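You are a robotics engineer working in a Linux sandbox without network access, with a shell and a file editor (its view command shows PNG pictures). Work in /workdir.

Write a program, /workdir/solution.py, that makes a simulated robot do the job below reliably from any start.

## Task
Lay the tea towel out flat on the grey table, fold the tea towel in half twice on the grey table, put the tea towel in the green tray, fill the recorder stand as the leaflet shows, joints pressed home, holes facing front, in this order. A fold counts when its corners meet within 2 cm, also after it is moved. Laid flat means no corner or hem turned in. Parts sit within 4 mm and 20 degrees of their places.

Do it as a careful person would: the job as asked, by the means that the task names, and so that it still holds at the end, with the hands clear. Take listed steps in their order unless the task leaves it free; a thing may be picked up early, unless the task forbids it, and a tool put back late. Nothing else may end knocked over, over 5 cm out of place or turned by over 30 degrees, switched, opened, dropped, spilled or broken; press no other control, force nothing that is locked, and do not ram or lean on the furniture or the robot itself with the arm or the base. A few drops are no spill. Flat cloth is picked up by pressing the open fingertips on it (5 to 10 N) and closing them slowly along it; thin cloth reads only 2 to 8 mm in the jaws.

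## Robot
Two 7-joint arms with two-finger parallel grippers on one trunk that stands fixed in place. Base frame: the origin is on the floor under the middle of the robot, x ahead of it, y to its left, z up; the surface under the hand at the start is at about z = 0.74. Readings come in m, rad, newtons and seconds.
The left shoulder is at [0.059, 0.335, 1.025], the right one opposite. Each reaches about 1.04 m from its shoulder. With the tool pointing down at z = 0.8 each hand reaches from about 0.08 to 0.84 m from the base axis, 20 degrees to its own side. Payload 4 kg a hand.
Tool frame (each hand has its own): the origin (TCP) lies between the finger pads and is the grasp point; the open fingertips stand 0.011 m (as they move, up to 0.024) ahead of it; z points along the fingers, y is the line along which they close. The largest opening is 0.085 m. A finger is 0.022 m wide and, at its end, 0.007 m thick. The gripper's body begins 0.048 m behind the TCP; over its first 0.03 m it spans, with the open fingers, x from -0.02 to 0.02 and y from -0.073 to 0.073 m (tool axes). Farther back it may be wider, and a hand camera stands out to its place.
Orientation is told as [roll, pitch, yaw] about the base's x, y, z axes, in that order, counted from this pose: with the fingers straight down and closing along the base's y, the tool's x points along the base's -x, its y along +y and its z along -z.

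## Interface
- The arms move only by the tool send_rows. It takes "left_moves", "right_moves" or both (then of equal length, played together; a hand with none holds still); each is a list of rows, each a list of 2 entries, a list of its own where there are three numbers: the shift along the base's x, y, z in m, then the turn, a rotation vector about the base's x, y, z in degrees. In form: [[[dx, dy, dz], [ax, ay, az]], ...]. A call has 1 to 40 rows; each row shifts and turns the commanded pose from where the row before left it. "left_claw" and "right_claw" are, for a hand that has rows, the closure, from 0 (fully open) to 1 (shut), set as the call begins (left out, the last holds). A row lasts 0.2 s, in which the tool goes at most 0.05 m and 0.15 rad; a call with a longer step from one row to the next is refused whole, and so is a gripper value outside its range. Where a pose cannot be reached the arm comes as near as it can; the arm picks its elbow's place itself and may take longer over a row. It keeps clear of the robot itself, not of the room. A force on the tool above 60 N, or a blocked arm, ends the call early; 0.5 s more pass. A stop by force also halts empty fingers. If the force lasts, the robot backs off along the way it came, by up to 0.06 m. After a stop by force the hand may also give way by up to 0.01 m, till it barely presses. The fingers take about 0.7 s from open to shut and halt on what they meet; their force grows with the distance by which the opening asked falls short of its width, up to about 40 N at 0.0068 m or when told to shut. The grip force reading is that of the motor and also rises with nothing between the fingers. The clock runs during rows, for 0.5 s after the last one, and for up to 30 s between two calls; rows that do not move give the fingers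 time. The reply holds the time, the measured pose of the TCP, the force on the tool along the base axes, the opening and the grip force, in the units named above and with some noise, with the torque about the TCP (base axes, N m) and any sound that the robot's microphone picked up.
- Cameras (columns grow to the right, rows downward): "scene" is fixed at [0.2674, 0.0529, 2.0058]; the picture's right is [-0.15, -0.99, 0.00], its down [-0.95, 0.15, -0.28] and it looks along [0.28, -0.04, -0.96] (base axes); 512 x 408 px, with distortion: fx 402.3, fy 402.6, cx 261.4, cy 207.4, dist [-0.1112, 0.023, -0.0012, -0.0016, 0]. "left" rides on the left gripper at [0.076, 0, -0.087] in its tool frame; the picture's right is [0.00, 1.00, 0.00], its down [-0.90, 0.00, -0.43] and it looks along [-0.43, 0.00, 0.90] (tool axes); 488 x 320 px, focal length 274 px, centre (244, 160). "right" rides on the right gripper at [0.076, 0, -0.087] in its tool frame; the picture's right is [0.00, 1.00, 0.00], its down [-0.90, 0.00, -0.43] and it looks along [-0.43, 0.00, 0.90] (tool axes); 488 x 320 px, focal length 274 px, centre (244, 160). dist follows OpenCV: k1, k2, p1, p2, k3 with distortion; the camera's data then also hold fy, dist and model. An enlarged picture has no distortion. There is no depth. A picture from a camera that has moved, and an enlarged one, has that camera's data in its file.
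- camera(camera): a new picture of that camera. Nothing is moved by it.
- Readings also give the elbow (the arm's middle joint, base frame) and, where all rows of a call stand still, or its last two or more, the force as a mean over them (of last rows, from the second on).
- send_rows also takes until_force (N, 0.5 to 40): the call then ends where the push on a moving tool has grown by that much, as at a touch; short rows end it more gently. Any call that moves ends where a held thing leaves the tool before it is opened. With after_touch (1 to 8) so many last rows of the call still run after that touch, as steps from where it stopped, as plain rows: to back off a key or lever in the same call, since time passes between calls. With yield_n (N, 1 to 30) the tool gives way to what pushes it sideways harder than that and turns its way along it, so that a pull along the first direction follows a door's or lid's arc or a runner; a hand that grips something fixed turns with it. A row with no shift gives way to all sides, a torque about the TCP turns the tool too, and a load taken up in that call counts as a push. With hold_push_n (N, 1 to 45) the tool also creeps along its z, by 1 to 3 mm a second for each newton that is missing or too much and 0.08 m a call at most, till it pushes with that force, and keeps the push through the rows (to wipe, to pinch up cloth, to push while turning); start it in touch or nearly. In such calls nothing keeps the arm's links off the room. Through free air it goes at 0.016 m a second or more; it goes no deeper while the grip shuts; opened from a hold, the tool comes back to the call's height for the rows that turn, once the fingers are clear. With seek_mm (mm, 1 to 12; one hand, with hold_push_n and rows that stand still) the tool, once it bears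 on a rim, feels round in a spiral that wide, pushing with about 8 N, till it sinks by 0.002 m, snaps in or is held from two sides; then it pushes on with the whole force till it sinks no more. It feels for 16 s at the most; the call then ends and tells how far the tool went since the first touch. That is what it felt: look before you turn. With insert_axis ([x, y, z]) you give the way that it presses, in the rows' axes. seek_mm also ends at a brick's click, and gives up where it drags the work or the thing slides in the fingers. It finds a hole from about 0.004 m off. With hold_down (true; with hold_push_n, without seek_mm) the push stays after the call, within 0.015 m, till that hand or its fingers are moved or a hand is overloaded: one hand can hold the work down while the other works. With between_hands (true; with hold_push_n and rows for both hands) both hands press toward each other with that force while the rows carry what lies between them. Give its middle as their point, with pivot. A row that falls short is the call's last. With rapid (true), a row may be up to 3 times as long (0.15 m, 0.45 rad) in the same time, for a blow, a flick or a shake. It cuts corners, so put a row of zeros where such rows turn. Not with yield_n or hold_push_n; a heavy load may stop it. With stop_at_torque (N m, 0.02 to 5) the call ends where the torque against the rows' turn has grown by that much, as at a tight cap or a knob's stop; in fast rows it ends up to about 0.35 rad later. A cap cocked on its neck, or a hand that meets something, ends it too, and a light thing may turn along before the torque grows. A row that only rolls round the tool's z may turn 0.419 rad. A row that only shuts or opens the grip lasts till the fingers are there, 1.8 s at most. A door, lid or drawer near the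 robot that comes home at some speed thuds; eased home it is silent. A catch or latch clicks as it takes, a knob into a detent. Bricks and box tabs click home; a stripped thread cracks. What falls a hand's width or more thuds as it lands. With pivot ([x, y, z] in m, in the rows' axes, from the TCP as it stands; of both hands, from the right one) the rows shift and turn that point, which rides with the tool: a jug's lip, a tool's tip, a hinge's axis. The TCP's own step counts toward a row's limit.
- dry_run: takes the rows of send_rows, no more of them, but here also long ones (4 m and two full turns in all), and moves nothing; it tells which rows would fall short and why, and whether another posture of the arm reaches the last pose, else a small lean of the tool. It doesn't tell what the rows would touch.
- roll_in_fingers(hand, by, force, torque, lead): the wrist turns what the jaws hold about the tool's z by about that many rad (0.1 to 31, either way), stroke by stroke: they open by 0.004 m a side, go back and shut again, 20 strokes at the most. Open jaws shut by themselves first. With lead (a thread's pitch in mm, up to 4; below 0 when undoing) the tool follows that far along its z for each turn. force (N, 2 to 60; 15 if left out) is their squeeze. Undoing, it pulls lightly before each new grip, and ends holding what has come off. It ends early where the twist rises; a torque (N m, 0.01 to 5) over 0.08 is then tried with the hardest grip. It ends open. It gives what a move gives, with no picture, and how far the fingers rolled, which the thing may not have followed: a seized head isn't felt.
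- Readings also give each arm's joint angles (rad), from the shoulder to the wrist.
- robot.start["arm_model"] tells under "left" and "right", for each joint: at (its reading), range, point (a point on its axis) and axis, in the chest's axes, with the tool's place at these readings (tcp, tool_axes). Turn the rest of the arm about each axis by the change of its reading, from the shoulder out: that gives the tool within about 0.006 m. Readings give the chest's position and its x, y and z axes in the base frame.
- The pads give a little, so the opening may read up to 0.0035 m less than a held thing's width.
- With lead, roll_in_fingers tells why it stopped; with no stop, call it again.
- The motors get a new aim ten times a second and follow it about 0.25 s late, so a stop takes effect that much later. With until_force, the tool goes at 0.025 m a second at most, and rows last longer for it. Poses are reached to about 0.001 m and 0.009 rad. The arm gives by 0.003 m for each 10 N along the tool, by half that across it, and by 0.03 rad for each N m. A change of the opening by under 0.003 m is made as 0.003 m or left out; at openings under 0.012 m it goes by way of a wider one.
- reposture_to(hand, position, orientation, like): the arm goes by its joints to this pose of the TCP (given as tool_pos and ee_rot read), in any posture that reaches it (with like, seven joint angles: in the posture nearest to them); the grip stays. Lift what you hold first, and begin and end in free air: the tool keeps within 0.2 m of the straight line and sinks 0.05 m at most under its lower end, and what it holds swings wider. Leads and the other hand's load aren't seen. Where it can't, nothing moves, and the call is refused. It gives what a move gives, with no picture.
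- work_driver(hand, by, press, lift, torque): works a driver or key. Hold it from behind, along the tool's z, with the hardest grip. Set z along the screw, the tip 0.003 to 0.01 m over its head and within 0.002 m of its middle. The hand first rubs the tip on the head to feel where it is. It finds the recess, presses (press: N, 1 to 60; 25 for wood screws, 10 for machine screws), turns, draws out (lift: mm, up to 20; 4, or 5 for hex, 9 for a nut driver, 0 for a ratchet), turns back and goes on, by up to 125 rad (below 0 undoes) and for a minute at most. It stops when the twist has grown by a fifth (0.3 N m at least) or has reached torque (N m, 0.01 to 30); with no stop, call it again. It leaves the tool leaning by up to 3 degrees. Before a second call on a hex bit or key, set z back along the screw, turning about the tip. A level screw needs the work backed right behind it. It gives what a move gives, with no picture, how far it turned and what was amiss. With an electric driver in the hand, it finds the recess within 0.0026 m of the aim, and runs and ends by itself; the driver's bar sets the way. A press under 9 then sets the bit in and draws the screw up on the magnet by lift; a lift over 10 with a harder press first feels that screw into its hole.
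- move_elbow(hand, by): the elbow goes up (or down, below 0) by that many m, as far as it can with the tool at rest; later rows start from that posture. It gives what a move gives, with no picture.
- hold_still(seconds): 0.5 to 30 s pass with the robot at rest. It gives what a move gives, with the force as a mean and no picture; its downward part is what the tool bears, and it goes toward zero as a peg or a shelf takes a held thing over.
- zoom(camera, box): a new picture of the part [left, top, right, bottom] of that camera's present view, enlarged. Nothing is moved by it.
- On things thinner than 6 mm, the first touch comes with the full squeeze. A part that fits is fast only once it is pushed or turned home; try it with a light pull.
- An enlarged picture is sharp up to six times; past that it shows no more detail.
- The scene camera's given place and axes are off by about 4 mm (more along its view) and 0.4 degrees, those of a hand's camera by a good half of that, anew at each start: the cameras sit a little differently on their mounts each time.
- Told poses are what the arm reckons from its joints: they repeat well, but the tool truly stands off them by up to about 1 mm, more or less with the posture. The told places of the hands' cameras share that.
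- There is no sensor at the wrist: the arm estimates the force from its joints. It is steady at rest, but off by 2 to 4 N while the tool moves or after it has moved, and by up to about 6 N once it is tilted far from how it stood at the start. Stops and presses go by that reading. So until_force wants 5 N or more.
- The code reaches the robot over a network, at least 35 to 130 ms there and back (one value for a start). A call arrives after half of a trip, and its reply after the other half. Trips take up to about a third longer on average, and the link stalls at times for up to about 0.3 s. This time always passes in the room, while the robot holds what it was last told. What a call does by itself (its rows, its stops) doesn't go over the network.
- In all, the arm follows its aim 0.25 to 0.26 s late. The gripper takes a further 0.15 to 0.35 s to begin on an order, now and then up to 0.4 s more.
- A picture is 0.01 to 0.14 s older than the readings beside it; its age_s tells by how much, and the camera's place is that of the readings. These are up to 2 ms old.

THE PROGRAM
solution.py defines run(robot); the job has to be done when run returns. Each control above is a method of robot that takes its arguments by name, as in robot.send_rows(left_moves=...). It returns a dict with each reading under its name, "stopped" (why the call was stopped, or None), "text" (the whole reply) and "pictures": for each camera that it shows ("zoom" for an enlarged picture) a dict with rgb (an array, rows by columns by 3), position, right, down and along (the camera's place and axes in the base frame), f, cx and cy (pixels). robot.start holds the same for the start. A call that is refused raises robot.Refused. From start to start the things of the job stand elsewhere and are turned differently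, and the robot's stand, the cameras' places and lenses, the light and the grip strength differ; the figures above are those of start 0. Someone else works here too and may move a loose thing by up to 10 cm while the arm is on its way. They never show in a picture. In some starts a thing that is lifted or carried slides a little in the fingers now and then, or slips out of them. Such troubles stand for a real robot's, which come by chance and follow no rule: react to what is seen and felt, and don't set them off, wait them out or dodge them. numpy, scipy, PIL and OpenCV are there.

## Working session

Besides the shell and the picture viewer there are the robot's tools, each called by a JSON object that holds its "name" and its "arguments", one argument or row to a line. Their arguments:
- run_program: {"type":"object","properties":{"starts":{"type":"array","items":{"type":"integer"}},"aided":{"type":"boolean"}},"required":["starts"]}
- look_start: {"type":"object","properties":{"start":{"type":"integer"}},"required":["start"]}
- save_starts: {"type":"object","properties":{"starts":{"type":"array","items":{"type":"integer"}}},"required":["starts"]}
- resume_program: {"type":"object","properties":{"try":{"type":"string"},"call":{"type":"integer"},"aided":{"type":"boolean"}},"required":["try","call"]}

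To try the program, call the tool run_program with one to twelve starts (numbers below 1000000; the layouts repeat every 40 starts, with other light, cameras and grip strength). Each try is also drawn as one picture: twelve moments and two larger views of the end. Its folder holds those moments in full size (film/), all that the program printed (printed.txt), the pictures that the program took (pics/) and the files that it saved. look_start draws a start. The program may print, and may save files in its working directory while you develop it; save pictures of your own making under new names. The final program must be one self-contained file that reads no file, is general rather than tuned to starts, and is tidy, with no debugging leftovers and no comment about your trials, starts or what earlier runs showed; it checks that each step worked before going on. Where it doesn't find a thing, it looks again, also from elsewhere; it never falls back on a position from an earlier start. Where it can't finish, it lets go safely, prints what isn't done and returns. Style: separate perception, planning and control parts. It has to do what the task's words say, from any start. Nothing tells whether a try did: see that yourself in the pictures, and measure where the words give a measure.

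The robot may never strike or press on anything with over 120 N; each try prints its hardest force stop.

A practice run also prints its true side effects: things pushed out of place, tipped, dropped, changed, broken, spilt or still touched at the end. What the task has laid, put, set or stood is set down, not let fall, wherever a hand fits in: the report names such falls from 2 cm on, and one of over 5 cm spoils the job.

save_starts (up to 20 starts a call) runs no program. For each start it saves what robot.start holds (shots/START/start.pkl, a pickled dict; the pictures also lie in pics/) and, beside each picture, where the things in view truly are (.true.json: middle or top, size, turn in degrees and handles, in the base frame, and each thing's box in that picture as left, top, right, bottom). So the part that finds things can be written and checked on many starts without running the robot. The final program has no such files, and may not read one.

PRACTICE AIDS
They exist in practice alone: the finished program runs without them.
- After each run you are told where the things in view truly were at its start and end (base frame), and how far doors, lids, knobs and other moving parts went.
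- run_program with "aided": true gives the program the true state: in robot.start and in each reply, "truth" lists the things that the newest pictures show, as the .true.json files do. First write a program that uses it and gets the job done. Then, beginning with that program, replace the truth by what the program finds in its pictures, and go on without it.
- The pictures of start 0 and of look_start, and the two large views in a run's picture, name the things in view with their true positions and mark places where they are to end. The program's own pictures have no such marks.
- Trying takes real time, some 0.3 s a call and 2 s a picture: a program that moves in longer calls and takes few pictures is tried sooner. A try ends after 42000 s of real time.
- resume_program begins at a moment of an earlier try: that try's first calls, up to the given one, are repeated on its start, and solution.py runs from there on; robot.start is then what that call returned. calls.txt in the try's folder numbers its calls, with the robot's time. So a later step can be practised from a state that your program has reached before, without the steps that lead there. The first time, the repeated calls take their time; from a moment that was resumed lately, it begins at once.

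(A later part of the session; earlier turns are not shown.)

View /workdir/view/a.png

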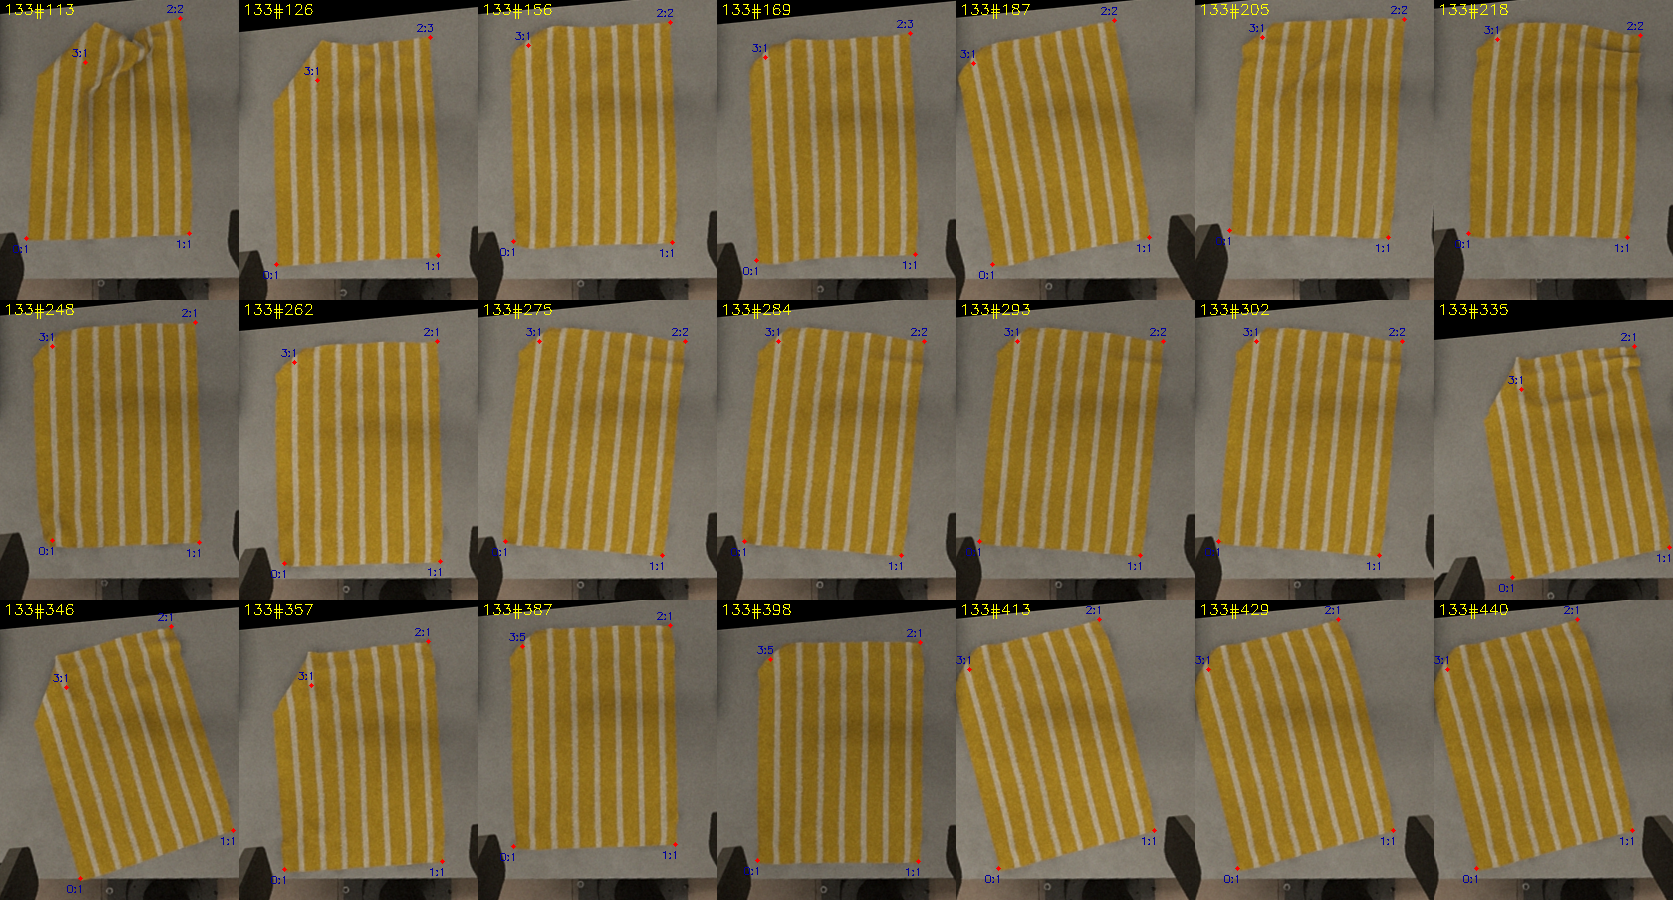

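```bash
cd /workdir; ls; wc -l src/*.py
```

```text
__pycache__
dev
pics
runs
shots
solution.py
src
start0
view
    90 src/00_head.py
   132 src/10_picture.py
   176 src/20_scene.py
   191 src/30_towel.py
   261 src/40_parts.py
   258 src/50_reach.py
    52 src/55_scene.py
   422 src/60_cloth.py
   172 src/65_grasps.py
   130 src/70_arms.py
    62 src/75_survey.py
   474 src/80_towel.py
   346 src/90_recorder.py
    25 src/99_run.py
  2791 total
```

```bash
cd /workdir; cat src/80_towel.py
```

```text
STANDBY = Pose([0.42, -0.37, 1.1], 180)
STROKE, LIGHT_PRESS, PRESS, FIRM_PRESS, HARD_PRESS = 4, 6, 8, 11, 16
LEAST_GAP = {1: 0.0007, 2: 0.002, 4: 0.00365}
EVENLY = dict.fromkeys(HANDS, np.zeros(2))


class TowelJob(Worker):
    """Lays the towel out, folds it twice and puts it in the tray."""

    def __init__(self, arms, scene):
        super().__init__(arms, scene)
        self.lane = towel_lane(scene)
        self.lane_y = scene.table.local(self.lane.origin)[1]
        self.ledge = None
        self.place = self.lane.world([0.27, -0.08])

    def run(self):
        """Returns what is left undone."""
        home, undone = self.scene.tray, []
        try:
            self.fold_into_tray()
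        except Trouble as trouble:
            undone.append(f'the towel does not lie folded in the tray ({trouble})')
        try:
            self.let_go()
            self.slide_tray(home)
        except Trouble as trouble:
            undone.append(f'the tray is not back in its place ({trouble})')
        return undone

    def fold_into_tray(self, tries=4):
        """Goes through all steps, and begins anew where one of them fails."""
        tries = 1  # DBG
        for attempt in range(1, tries + 1):
            try:
                self.let_go()
                self.slide_tray(tray_berth(self.scene.table))
                if attempt > 1:
                    self.shake_out()
                self.fold_once(self.square_up(self.spread()))
                return self.stow(self.fold_again())
            except Trouble as trouble:
                log('TROUBLE', trouble)  # DBG
                if attempt == tries:
                    raise

    def withdraw_right(self):
        left, right = (self.arms.pose(hand) for hand in HANDS)
        if left.p[1] - right.p[1] < ELBOW_ROOM:
            self.travel('left', beside(left, right))
        if not self.arms.arrived({'right': STANDBY}):
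            self.travel('right', STANDBY)

    def see(self, size=0.6, distance=0.52):
        """Looks at the towel from above, and again where it is if the picture does not show all of it."""
        self.withdraw_right()
        elsewhere, in_part = [self.scene.table.world([-0.05, y]) for y in (0.05, 0.3, -0.15)], False
        for _ in range(6):
            target = at_height(self.place - 0.1 * size * self.lane.axes[0], CLOTH_Z)
            above = self.look('left', target, 180, 0, distance, size)
            towel = above and Towel([above], Frame(self.place, self.lane.angle))
            if towel and towel.area > 0.01:
                self.place = towel.centre
                if in_part or above.shows(above.pixels(at_height(self.place + 1.04 * (towel.outline - self.place), CLOTH_Z))).all():
                    self.tell(towel)  # DBG
                    return towel
                in_part = True
            elif elsewhere:
                self.place = elsewhere.pop(0)
            size, distance = 0.6, 0.54
        raise Trouble('the towel was not found')

    def tell(self, towel):  # DBG
        s, T = towel.sheet(), self.arms.truth.get('tea towel'); log('SEE area', towel.area, 'sides', s.sides, 'fault', s.fault, 'skew', abs(s.skew))  # DBG
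        if T: C = np.array(T['own_corners']); log('TRUE open', T['lies_open'], 'top', T['top_z'], '03 12 01 23 02 13', [int(1000 * length(C[i] - C[j])) for i, j in ((0, 3), (1, 2), (0, 1), (2, 3), (0, 2), (1, 3))])  # DBG
  # DBG
    def see_hems(self, towel):
        """The short hems of the towel just seen; a second look from aside gives the heights of its tips."""
        pose, target, turn = self.arms.pose('left'), at_height(towel.centre, CLOTH_Z), turned([1, 0, 0], -16)
        aside = Pose.of(target + turn @ (pose.p - target), turn @ pose.axes)
        if towel.aside is None and in_reach('left', aside):
            self.arms.go({'left': aside})
            towel.aside = self.arms.close_up('left', target, 0.5)
        for h in short_hems(towel, self.lane).values() if not hasattr(towel, 'told') else (): towel.told = 1; log('HEM', h.facing, h.whole or h.surer, round(h.merit, 1), 'x', round(self.lane.local(h.frame.origin)[0], 2), round(wrap(h.frame.angle - self.lane.angle)), [(round(c.inward), round(c.sharp, 1)) for c in map(h.corners.get, HANDS)], 'off', [int(1000 * np.linalg.norm(np.array(self.arms.truth['tea towel']['own_corners'])[:, :2] - c.tip, axis=1).min()) for c in map(h.corners.get, HANDS) if self.arms.truth])  # DBG
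        return short_hems(towel, self.lane)

    def slide_tray(self, goal):
        """Slides the tray by its rim, first across the table and then along it, or back the same way."""
        self.withdraw_right()
        table = self.scene.table
        for _ in range(4):
            tray = self.see_tray()
            if length(tray.origin - goal.origin) < 0.015 and abs(tray.angle - goal.angle) < 6:
                return
            inner, outer = sorted((table.local(frame.origin) for frame in (tray, goal)), key=lambda place: place[1])
            poses = tray_slide([tray, Frame(table.world([inner[0], outer[1]]), table.angle), goal])
            self.travel('left', poses[0].backed(0.05), but='tray', opening=0.03)
            if not self.arms.move({'left': poses[0]}, until_force=10):
                self.arms.stay(['left'], opening=0)
                if self.arms.gap('left') > 0.0008:
                    self.arms.move(*({'left': pose} for pose in poses[1:]), step=0.02)
                    self.scene.tray = goal
                self.arms.stay(['left'], opening=0.02)
            self.lift_off(['left'])
        raise Trouble('the tray did not slide')

    def see_tray(self):
        for place, distance in ((self.scene.tray.origin, 0.48), (self.scene.table.world([-0.08, 0.38]), 0.58)):
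            picture = self.look('left', at_height(place, TABLE_Z), 180, 0, distance)
            tray = picture and find_tray([picture], self.scene.table)
            log('tray', tray, self.arms.truth.get('green tray', {}).get('centre'))  # DBG
            if tray:
                self.scene.tray = tray
                return tray
        raise Trouble('the tray was not found')

    def lift_off(self, hands, by=0.06):
        self.arms.move({hand: self.arms.pose(hand).backed(by) for hand in hands}, step=0.02)

    def press(self, poses, opening, force):
        self.descend(poses, opening)
        self.arms.stay(poses, 3, hold_push_n=force)

    def descend(self, poses, opening):
        """Brings the fingertips down to the cloth."""
        poses = {hand: pose.backed(finger_reach(opening) - finger_reach(0)) for hand, pose in poses.items()}
        above = {hand: pose.backed(0.08) for hand, pose in poses.items()}
        left, right = above.get('left', REST['left']), above.get('right', STANDBY)
        self.travel('left', beside(left, right), opening=opening)
        if 'right' in poses:
            self.travel('right', right, hand_balls(opening), opening=opening)
        self.arms.move(above, poses, step=0.025)
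        if not self.arms.arrived(poses, 0.03):
            raise Trouble('a hand did not get down to the towel')

    def work_jaws(self, toward, start, end, force):
        """Closes or opens pressing jaws slowly. The finger on the side that `toward` points to, if any, stays in its place."""
        openings = np.linspace(start, end, int(abs(end - start) / 0.012) + 2)
        for before, opening in zip(openings, openings[1:]):
            rows = {hand: [[[*(way * (before - opening) / 4), 0], [0, 0, 0]]] * 2 for hand, way in toward.items()}
            self.arms.send(rows, opening=opening, hold_push_n=force)

    def drag(self, legs, opening=DRAG_OPENING, force=LIGHT_PRESS):
        """Presses the fingertips on the cloth, slides them through the legs and lifts them off; a hand that stays presses harder."""
        if legs is None:
            raise Trouble('the towel cannot be slid from where it lies')
        self.press(legs[0], opening, force)
        for hand in legs[0].keys() - legs[1].keys():
            self.arms.stay([hand], 3, hold_push_n=FIRM_PRESS)
        sunk = {hand: self.arms.pose(hand).p - pose.p for hand, pose in legs[0].items()}
        self.arms.move(*({hand: leg[hand].shifted(sunk[hand]) for hand in leg} for leg in legs[1:]), step=0.01, rest=1,
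                       hold_push_n=force)
        self.lift_off(legs[0])
        self.place = np.mean([pose.p[:2] for pose in legs[-1].values()], 0)

    def carry(self, legs, step):
        """Takes hanging cloth through the legs; if it slips from one hand, the other still lays it down."""
        try:
            self.arms.go(*legs, step=step)
        except Trouble as trouble:
            log('TROUBLE carrying', trouble)  # DBG
            apart = [sum(length(self.arms.pose(hand).p - pose.p) for hand, pose in leg.items()) for leg in legs]
            self.arms.go(*legs[int(np.argmin(apart)):], step=step)

    def let_go(self):
        """Lowers whatever hangs from the hands onto the lane, opens them and lifts them off."""
        poses = {hand: self.arms.pose(hand) for hand in HANDS if self.arms.gap(hand) < 0.015}
        if any(self.arms.gap(hand) > 0.0008 and pose.p[2] > TOUCH_Z + 0.06 for hand, pose in poses.items()):
            shift = at_height(self.lane.world([0.25, 0]), TOUCH_Z + 0.03) - np.mean([pose.p for pose in poses.values()], 0)
            self.arms.move({hand: pose.shifted(shift) for hand, pose in poses.items()}, step=0.025)
        self.arms.stay(HANDS, opening=0.04)
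        low = [hand for hand in HANDS if self.arms.pose(hand).p[2] < TOUCH_Z + 0.05]
        if low:
            self.lift_off(low)

    def shake_out(self):
        """Lets the towel hang from a single corner, so that its folds fall open, and lays it down."""
        self.lay_out(any_corner(self.see(), self.scene.obstacles('tray')), 1)

    def spread(self):
        """Lays the towel out by its short hems in turn, and tidies it, until it lies flat; returns it as seen then."""
        towel, far_favour = self.see(), 1.2
        for _ in range(8):
            if _ == 5: break  # DBG
            facing = self.take_up(towel, far_favour)
            towel, far_favour = self.iron(self.smooth(facing)), far_favour - 1.7 * facing
            if towel.is_flat():
                log('FLAT')  # DBG
                return towel.sheet()
        raise Trouble('the towel does not lie flat')

    def take_up(self, towel, far_favour):
        """Brings the better short hem into place and lays the towel out by it; returns the way that it faces."""
        straightened = shifted = False
        for keep in (2, 2, 2, -3, 3, 3, 3):
            hem = max(self.see_hems(towel).values(), key=lambda hem: hem.merit + far_favour * (hem.facing > 0), default=None)
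            if hem is None:
                break
            ready = hem.lies_ready(towel, self.lane) or (straightened and (was_whole or not hem.whole))
            grips = ready and hem.grips(towel, self.scene.obstacles())
            if grips:
                self.lay_out(grips, hem.facing)
                log('HEM ->', hem.facing, 'laid')  # DBG
                return hem.facing
            straightened = self.bring(towel, hem, shifted)
            towel, far_favour, shifted, was_whole = self.see(), keep * hem.facing, not straightened, hem.whole
        self.shake_out()
        log('HEM ->', 1, 'shaken')  # DBG
        return 1

    def bring(self, towel, hem, shifted):
        """Draws the hem straight within reach, or first shifts all the towel; returns whether it did the former."""
        lane, facing, obstacles = self.lane, hem.facing, self.scene.obstacles()
        x, askew = hem.place_on(lane)
        opened, farthest = hem.ends_open(towel, lane), hem_line(lane)
        if opened and facing > 0 and not hem.lies_ready(towel, lane):
            start = towel.centre - 0.07 * lane.axes[0]
            self.drag(dragging(start, start + (farthest + 0.04 - x) * lane.axes[0], 0, obstacles))
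            self.place = lane.world([0.18, 0])
            log('HEM ->', facing, 'towed')  # DBG
            return False
        limits = (0.28, farthest + 0.06 * opened) if facing > 0 else (HEM_MARGIN, 0.1)
        goal = Frame(lane.world([np.clip(x + 0.03 * facing, *limits), 0]), lane.angle)
        legs, turn = hem.straightening(goal, obstacles), np.clip(askew, -20, 35) - askew
        if legs and -50 < askew < 100 and (opened or shifted or hem.has_room(goal)):
            self.drag(legs, 0)
            self.place = goal.world([-0.17 * facing, 0])
            log('HEM ->', facing, 'straightened' if hem.whole else 'pulled')  # DBG
            return True
        self.drag(dragging(towel.centre, hem.making_room(goal, towel.centre, turn), turn, obstacles))
        log('HEM ->', facing, 'shifted')  # DBG
        return False

    def smooth(self, facing):
        """Draws the hem that was held to its place, then strokes out the other and draws that; returns the towel as seen then."""
        towel = self.see()
        for way, hand in ((facing, None), (-facing, 'left'), (-facing, 'right'), (-facing, None)):
            hem = not towel.is_flat() and self.see_hems(towel).get(way)
            if hem and (self.stroke(hem, hand) if hand else self.draw_home(towel, hem)):
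                log('HEM ->', way, hand or 'drawn')  # DBG
                self.place = self.lane.world([HEM_MARGIN + HALF_SIZE[0], 0])
                towel = self.see()
        return towel

    def stroke(self, hem, hand):
        legs = hem.is_pleated() and hem.stroking(hand, self.scene.obstacles())
        if legs:
            self.drag(legs, 0, STROKE)
        return bool(legs)

    def draw_home(self, towel, hem):
        goal, obstacles = hem.home(self.lane), self.scene.obstacles()
        legs, opening = hem.whole and hem.straightening(goal, obstacles), 0
        if not legs and hem.facing > 0 and self.lane.local(towel.outline)[:, 0].min() < 0.01:
            legs, opening = dragging(*(frame.world([-0.05, 0]) for frame in (hem.frame, goal)), 0, obstacles), DRAG_OPENING
        if legs:
            self.drag(legs, opening)
        return bool(legs)

    def iron(self, towel):
        """Pushes over the tips that stand up from the open towel and presses them flat; returns it as seen then."""
        for least, corner in itertools.product((0.0055, 0.0075), range(4)):
            legs = towel.is_open() and towel.bluntness()[corner] > least and ironing(towel.sheet(), corner, self.scene.obstacles())
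            if legs:
                self.descend(legs[0], 0)
                self.arms.move(legs[1], step=0.008)
                self.arms.stay(legs[1], 6, hold_push_n=FIRM_PRESS)
                self.lift_off(legs[1])
                log('HEM ->', 1 if corner in (0, 3) else -1, 'iro' + 'LLRR'[corner])  # DBG
                towel = self.see()
        return towel

    def lay_out(self, grips, facing):
        """Pinches the towel's edge, lifts it until it hangs free, lays it along the lane and lets the edge out again."""
        lane, hands = self.lane, list(grips)
        legs = laying(grips, facing, lane)
        self.press({hand: grip.pose for hand, grip in grips.items()}, PINCH_OPENING, PRESS)
        self.work_jaws({hand: heading(grip.inward) for hand, grip in grips.items()}, PINCH_OPENING, 0, PRESS)
        self.lift_off(hands, 0.05)
        self.carry(legs[:3], 0.025)
        self.arms.stay(hands, 3)
        self.spy()  # DBG
        self.carry(legs[3:], 0.025)
        self.arms.stay(hands, 3, hold_push_n=LIGHT_PRESS)
        self.work_jaws({hand: heading(lane.angle + grip.laid_inward) for hand, grip in grips.items()}, 0, PINCH_OPENING, LIGHT_PRESS)
        self.lift_off(hands)
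        self.place = lane.world([0.2, 0])

    def square_up(self, sheet):
        """Pulls the weave square, for the corners of a skewed towel cannot meet."""
        for _ in range(3):
            legs = squaring(sheet, self.scene.obstacles())
            if abs(sheet.skew) > 0.006 and legs:
                self.drag(legs, 0, FIRM_PRESS)
                sheet = self.see().sheet()
        return sheet

    def fold_once(self, sheet):
        """Lifts the towel's middle line so that the halves hang together, and lays it down; the right hand keeps its grip."""
        legs = self.take_crease(sheet)
        self.lift_off(HANDS, 0.02)
        self.carry(legs[1:7], 0.02)
        self.arms.stay(HANDS, 3)
        self.carry(legs[7:], 0.015)
        self.arms.stay(['left'], opening=0.04)
        self.lift_off(['left'])

    def take_crease(self, sheet):
        """Pinches a ridge at both ends of the middle line, again if one is amiss; returns the legs of the fold."""
        for _ in range(3):
            legs = folding(sheet, self.lane, self.scene.obstacles())
            self.press(legs[0], CREASE_OPENING, HARD_PRESS)
            self.work_jaws(EVENLY, CREASE_OPENING, 0.012, HARD_PRESS)
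            self.lift_off(HANDS, 0.008)
            self.arms.stay(HANDS, 2, opening=0)
            for hand in HANDS: self.peek(hand)  # DBG
            if all(0.001 < self.arms.gap(hand) < 0.0045 for hand in HANDS):
                return legs
            self.arms.stay(HANDS, 5, opening=0.01, hold_push_n=FIRM_PRESS)
            self.work_jaws(EVENLY, 0.01, CREASE_OPENING + 0.006, FIRM_PRESS)
            self.lift_off(HANDS)
            sheet = self.see().sheet()
        raise Trouble('the middle of the towel could not be pinched')

    def peek(self, hand, size=.12): self.arms.close_up(hand, self.arms.pose(hand).backed(-.015).p, size)  # DBG
  # DBG
    def lower_crease(self):
        """Brings the right hand down to the table with the crease; returns where the halved towel lies, reckoned from it."""
        right = self.arms.pose('right')
        tip = right.backed(-FINGERTIP).p
        self.arms.move({'right': right.shifted(at_height(0.006 * self.lane.axes[0], TABLE_Z + TOUCHING + 0.003 - tip[2]))}, step=0.01)
        return Frame(Frame(tip[:2], self.lane.angle).world([0.024, -CREASE_INSET['right']] + HALF_SIZE * [-0.5, 0.5]), self.lane.angle)

    def slide_half(self, start, goal):
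        """Slides the halved towel with the left hand pressing on it and the right one gripping its crease."""
        legs = turning(start, goal, self.arms.pose('right'), self.scene.obstacles())
        self.arms.move({'left': legs[0]['left'].backed(0.06)}, opening=DRAG_OPENING)
        self.arms.move({'left': legs[0]['left'].backed(finger_reach(DRAG_OPENING) - finger_reach(0))}, step=0.025)
        self.arms.stay(['left'], 3, hold_push_n=PRESS)
        sunk = self.arms.pose('left').p - legs[0]['left'].p
        self.arms.move(*({**leg, 'left': leg['left'].shifted(sunk)} for leg in legs[1:]), step=0.01, rest=1)
        self.lift_off(['left'])
        if not self.holds('right'):
            raise Trouble('the crease has slipped out of the fingers')

    def slide_quarter(self, start, goal):
        self.drag(dragging(start.origin, goal.origin, goal.angle - start.angle, self.scene.obstacles()))

    def holds(self, hand, layers=1):
        return self.arms.gap(hand) > LEAST_GAP[layers]

    def tips(self, frame):
        return {hand: frame.local(self.arms.pose(hand).backed(-finger_reach(0)).p) for hand in HANDS}

    def take_corners(self, slide, place, stack):
        """Takes the corners at the ledge with the left hand, and slides the towel first if need be; returns it as seen then."""
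        deeper = 0
        for _ in range(8):
            picture = self.look('left', at_height(place.origin, CLOTH_Z), 270, 15, 0.42, stack.size.max() + 0.07)
            towel = picture and Towel([picture], Frame(place.origin, self.lane.angle))
            if not towel or towel.area < 0.6 * stack.size.prod():
                break
            sheet = towel.sheet().unbent(1.015 * stack.size[1])
            miss = [-stack.overhang - deeper, 0] - self.ledge.local(sheet.corners[1])
            log('NOTE ledge', (1000 * self.ledge.local(sheet.corners)).round().astype(int).tolist(), 'CALLS', self.arms.calls); self.tell(towel)  # DBG
            if (np.abs(miss) > [0.005, 0.025]).any():
                place = Frame(sheet.frame.origin + miss @ self.ledge.axes, place.angle)
                slide(Frame(sheet.frame.origin, place.angle), place)
                continue
            self.scoop(sheet, stack.depth + deeper)
            if self.holds('left', stack.layers if deeper < 0.007 else 1):
                return sheet
            self.slip_out({'left': self.arms.pose('left')})
            deeper += 0.004
        raise Trouble('the corners of the towel could not be taken')

    def left_side(self, sheet):
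        """The frame along the towel's left side where that crosses the table's edge."""
        far, near = self.ledge.local(sheet.corners[:2])
        return Frame(self.ledge.world([0, np.interp(0, *zip(near, far))]), self.ledge.angle + bearing(far - near))

    def scoop(self, sheet, depth):
        edge = Frame(self.left_side(sheet).origin, self.ledge.angle)
        lifting, shutting = scooping(edge, depth)
        self.arms.go({'left': side_pose('left', edge, (0.1, 0.04, 0.2))}, {'left': lifting[0]}, opening=SCOOP_OPENING)
        self.arms.move(*({'left': pose} for pose in lifting[1:3]), step=0.008); self.peek('left'); lifting = lifting[2:]  # DBG
        self.arms.move(*({'left': pose} for pose in lifting[1:]), step=0.008)
        self.peek('left')  # DBG
        for opening, pose in shutting.items():
            self.arms.move({'left': pose}, step=0.003, opening=opening)
        self.peek('left')  # DBG

    def slip_out(self, poses):
        """Opens hands that lean in from their sides and draws their lower fingers out from under the cloth."""
        parted = {hand: pose.shifted(0.006 * np.sign(pose.axes[2, 1]) * pose.axes[:, 1]) for hand, pose in poses.items()}
        self.arms.move(parted, opening=0.016, rest=2)
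        self.arms.move({hand: pose.shifted(at_height(0.025 * SIDE[hand] * self.ledge.axes[1], 0.008))
                        for hand, pose in parted.items()}, step=0.006)
        self.lift_off(poses, 0.08)
        self.arms.move({hand: Pose(self.arms.pose(hand).p, 180 + 90 * SIDE[hand]) for hand in poses})

    def fold_again(self):
        """Turns one end of the halved towel over onto the other, holding it at both sides; returns the towel as seen then."""
        self.ledge = ledge(self.scene.table, max(self.lane_y + 0.08, 0.22))
        place = Frame(at_ledge(self.ledge, HALF), self.ledge.angle - 90)
        self.slide_half(self.lower_crease(), place)
        sheet = self.take_corners(self.slide_half, place, HALF)
        edge = self.left_side(sheet)
        tips, (far_left, near_left, _, far_right) = self.tips(edge), edge.local(sheet.corners)[:, 0]
        legs = flipping(edge, tips, {'left': far_left - 0.002 - (tips['left'][0] - near_left),
                                     'right': far_right - 0.002 - CREASE_INSET['right']})
        self.arms.move(*legs, step=0.015)
        for hand in HANDS: self.peek(hand, .2)  # DBG
        self.slip_out(legs[-1])
        self.place = edge.world([0.2, -0.1])
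        return self.see_folded()

    def see_folded(self):
        """The twice folded towel's outline, which is too large if the corners do not meet."""
        sheet = self.see(0.34, 0.48).sheet()
        if not sheet.measures(QUARTER_SIZE, 0.032, 0.018):
            raise Trouble('the corners do not meet')
        return sheet

    def stow(self, sheet):
        """Slides the hems out over the table's edge and the tray in behind, lifts the towel by its hems and lays it in."""
        edge = self.ledge = ledge(self.scene.table, self.lane_y + 0.035)
        place = Frame(at_ledge(edge, QUARTER), edge.angle + 90)
        self.slide_quarter(sheet.frame, place)
        self.slide_tray(Frame(place.origin + 0.26 * edge.axes[0], edge.angle))
        sheet = self.take_corners(self.slide_quarter, place, QUARTER)
        self.nip(nipping(edge, sheet.corners[2]))
        legs = stowing(edge, self.tips(edge), edge.local(self.scene.tray.origin) - edge.local(sheet.frame.origin))
        self.carry(legs[:5], 0.015)
        self.arms.stay(HANDS, 2)
        self.spy()  # DBG
        self.carry(legs[5:], 0.015)
        self.arms.move({hand: pose.shifted(-0.008 * SIDE[hand] * pose.axes[:, 1]) for hand, pose in legs[-1].items()},
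                       opening=0.025, rest=2)
        self.lift_off(HANDS, 0.08)
        self.place = self.scene.tray.origin
        self.settle()

    def settle(self):
        """Checks that the folded towel lies within the tray's rim, and slides it to the middle if it does not."""
        for _ in range(3):
            sheet, tray = self.see_folded(), self.see_tray()
            if box_distance(*tray.local(sheet.corners).T, TRAY_SIZE).max() < 0:
                return
            turn = wrap(tray.angle - sheet.frame.angle, 45)
            self.drag(dragging(sheet.frame.origin, tray.origin, turn, self.scene.obstacles('tray')))
        raise Trouble('the towel hangs over the rim')

    def nip(self, pose):
        """Takes the overhanging end of the second crease with the right hand."""
        self.travel('right', pose.shifted([0, -0.08, 0.06]), hand_balls(NIP_OPENING), opening=NIP_OPENING)
        for deeper in (0, 0.005, 0.01):
            start, opening = pose.shifted(deeper / 2 * self.ledge.axes[0]), NIP_OPENING + deeper
            self.arms.move({'right': start.backed(0.035)}, {'right': start}, step=0.015, opening=opening)
            self.arms.stay(['right'], 3, hold_push_n=PRESS)
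            self.work_jaws({'right': self.ledge.axes[0]}, opening, 0, PRESS)
            self.lift_off(['right'], 0.012)
            self.peek('right')  # DBG
            if self.holds('right'):
                return
        raise Trouble('the crease could not be taken')

    def spy(self):  # DBG
        arms = self.arms; r = arms.robot; c = r.camera(camera='scene')['pictures']['scene']; arms.calls += 1  # DBG
        d = np.mean([arms.pose(h).p for h in HANDS if arms.gap(h) < .014 or h == 'left'], 0); d[2] = (d[2] + .74) / 2; h = d[2] - .62; d = d - c['position']  # DBG
        u, v = np.array([c['cx'], c['cy']]) + c['f'] * np.array([d @ c['right'], d @ c['down']]) / (d @ c['along']); h *= c['f'] / (d @ c['along']); H, W = c['rgb'].shape[:2]  # DBG
        with contextlib.suppress(Exception): arms.keep('scene', r.zoom(camera='scene', box=[int(np.clip(a, 0, m)) for a, m in zip((u - 1.3 * h, v - h, u + 1.3 * h, v + h), (W, H, W, H))]))  # DBG
```

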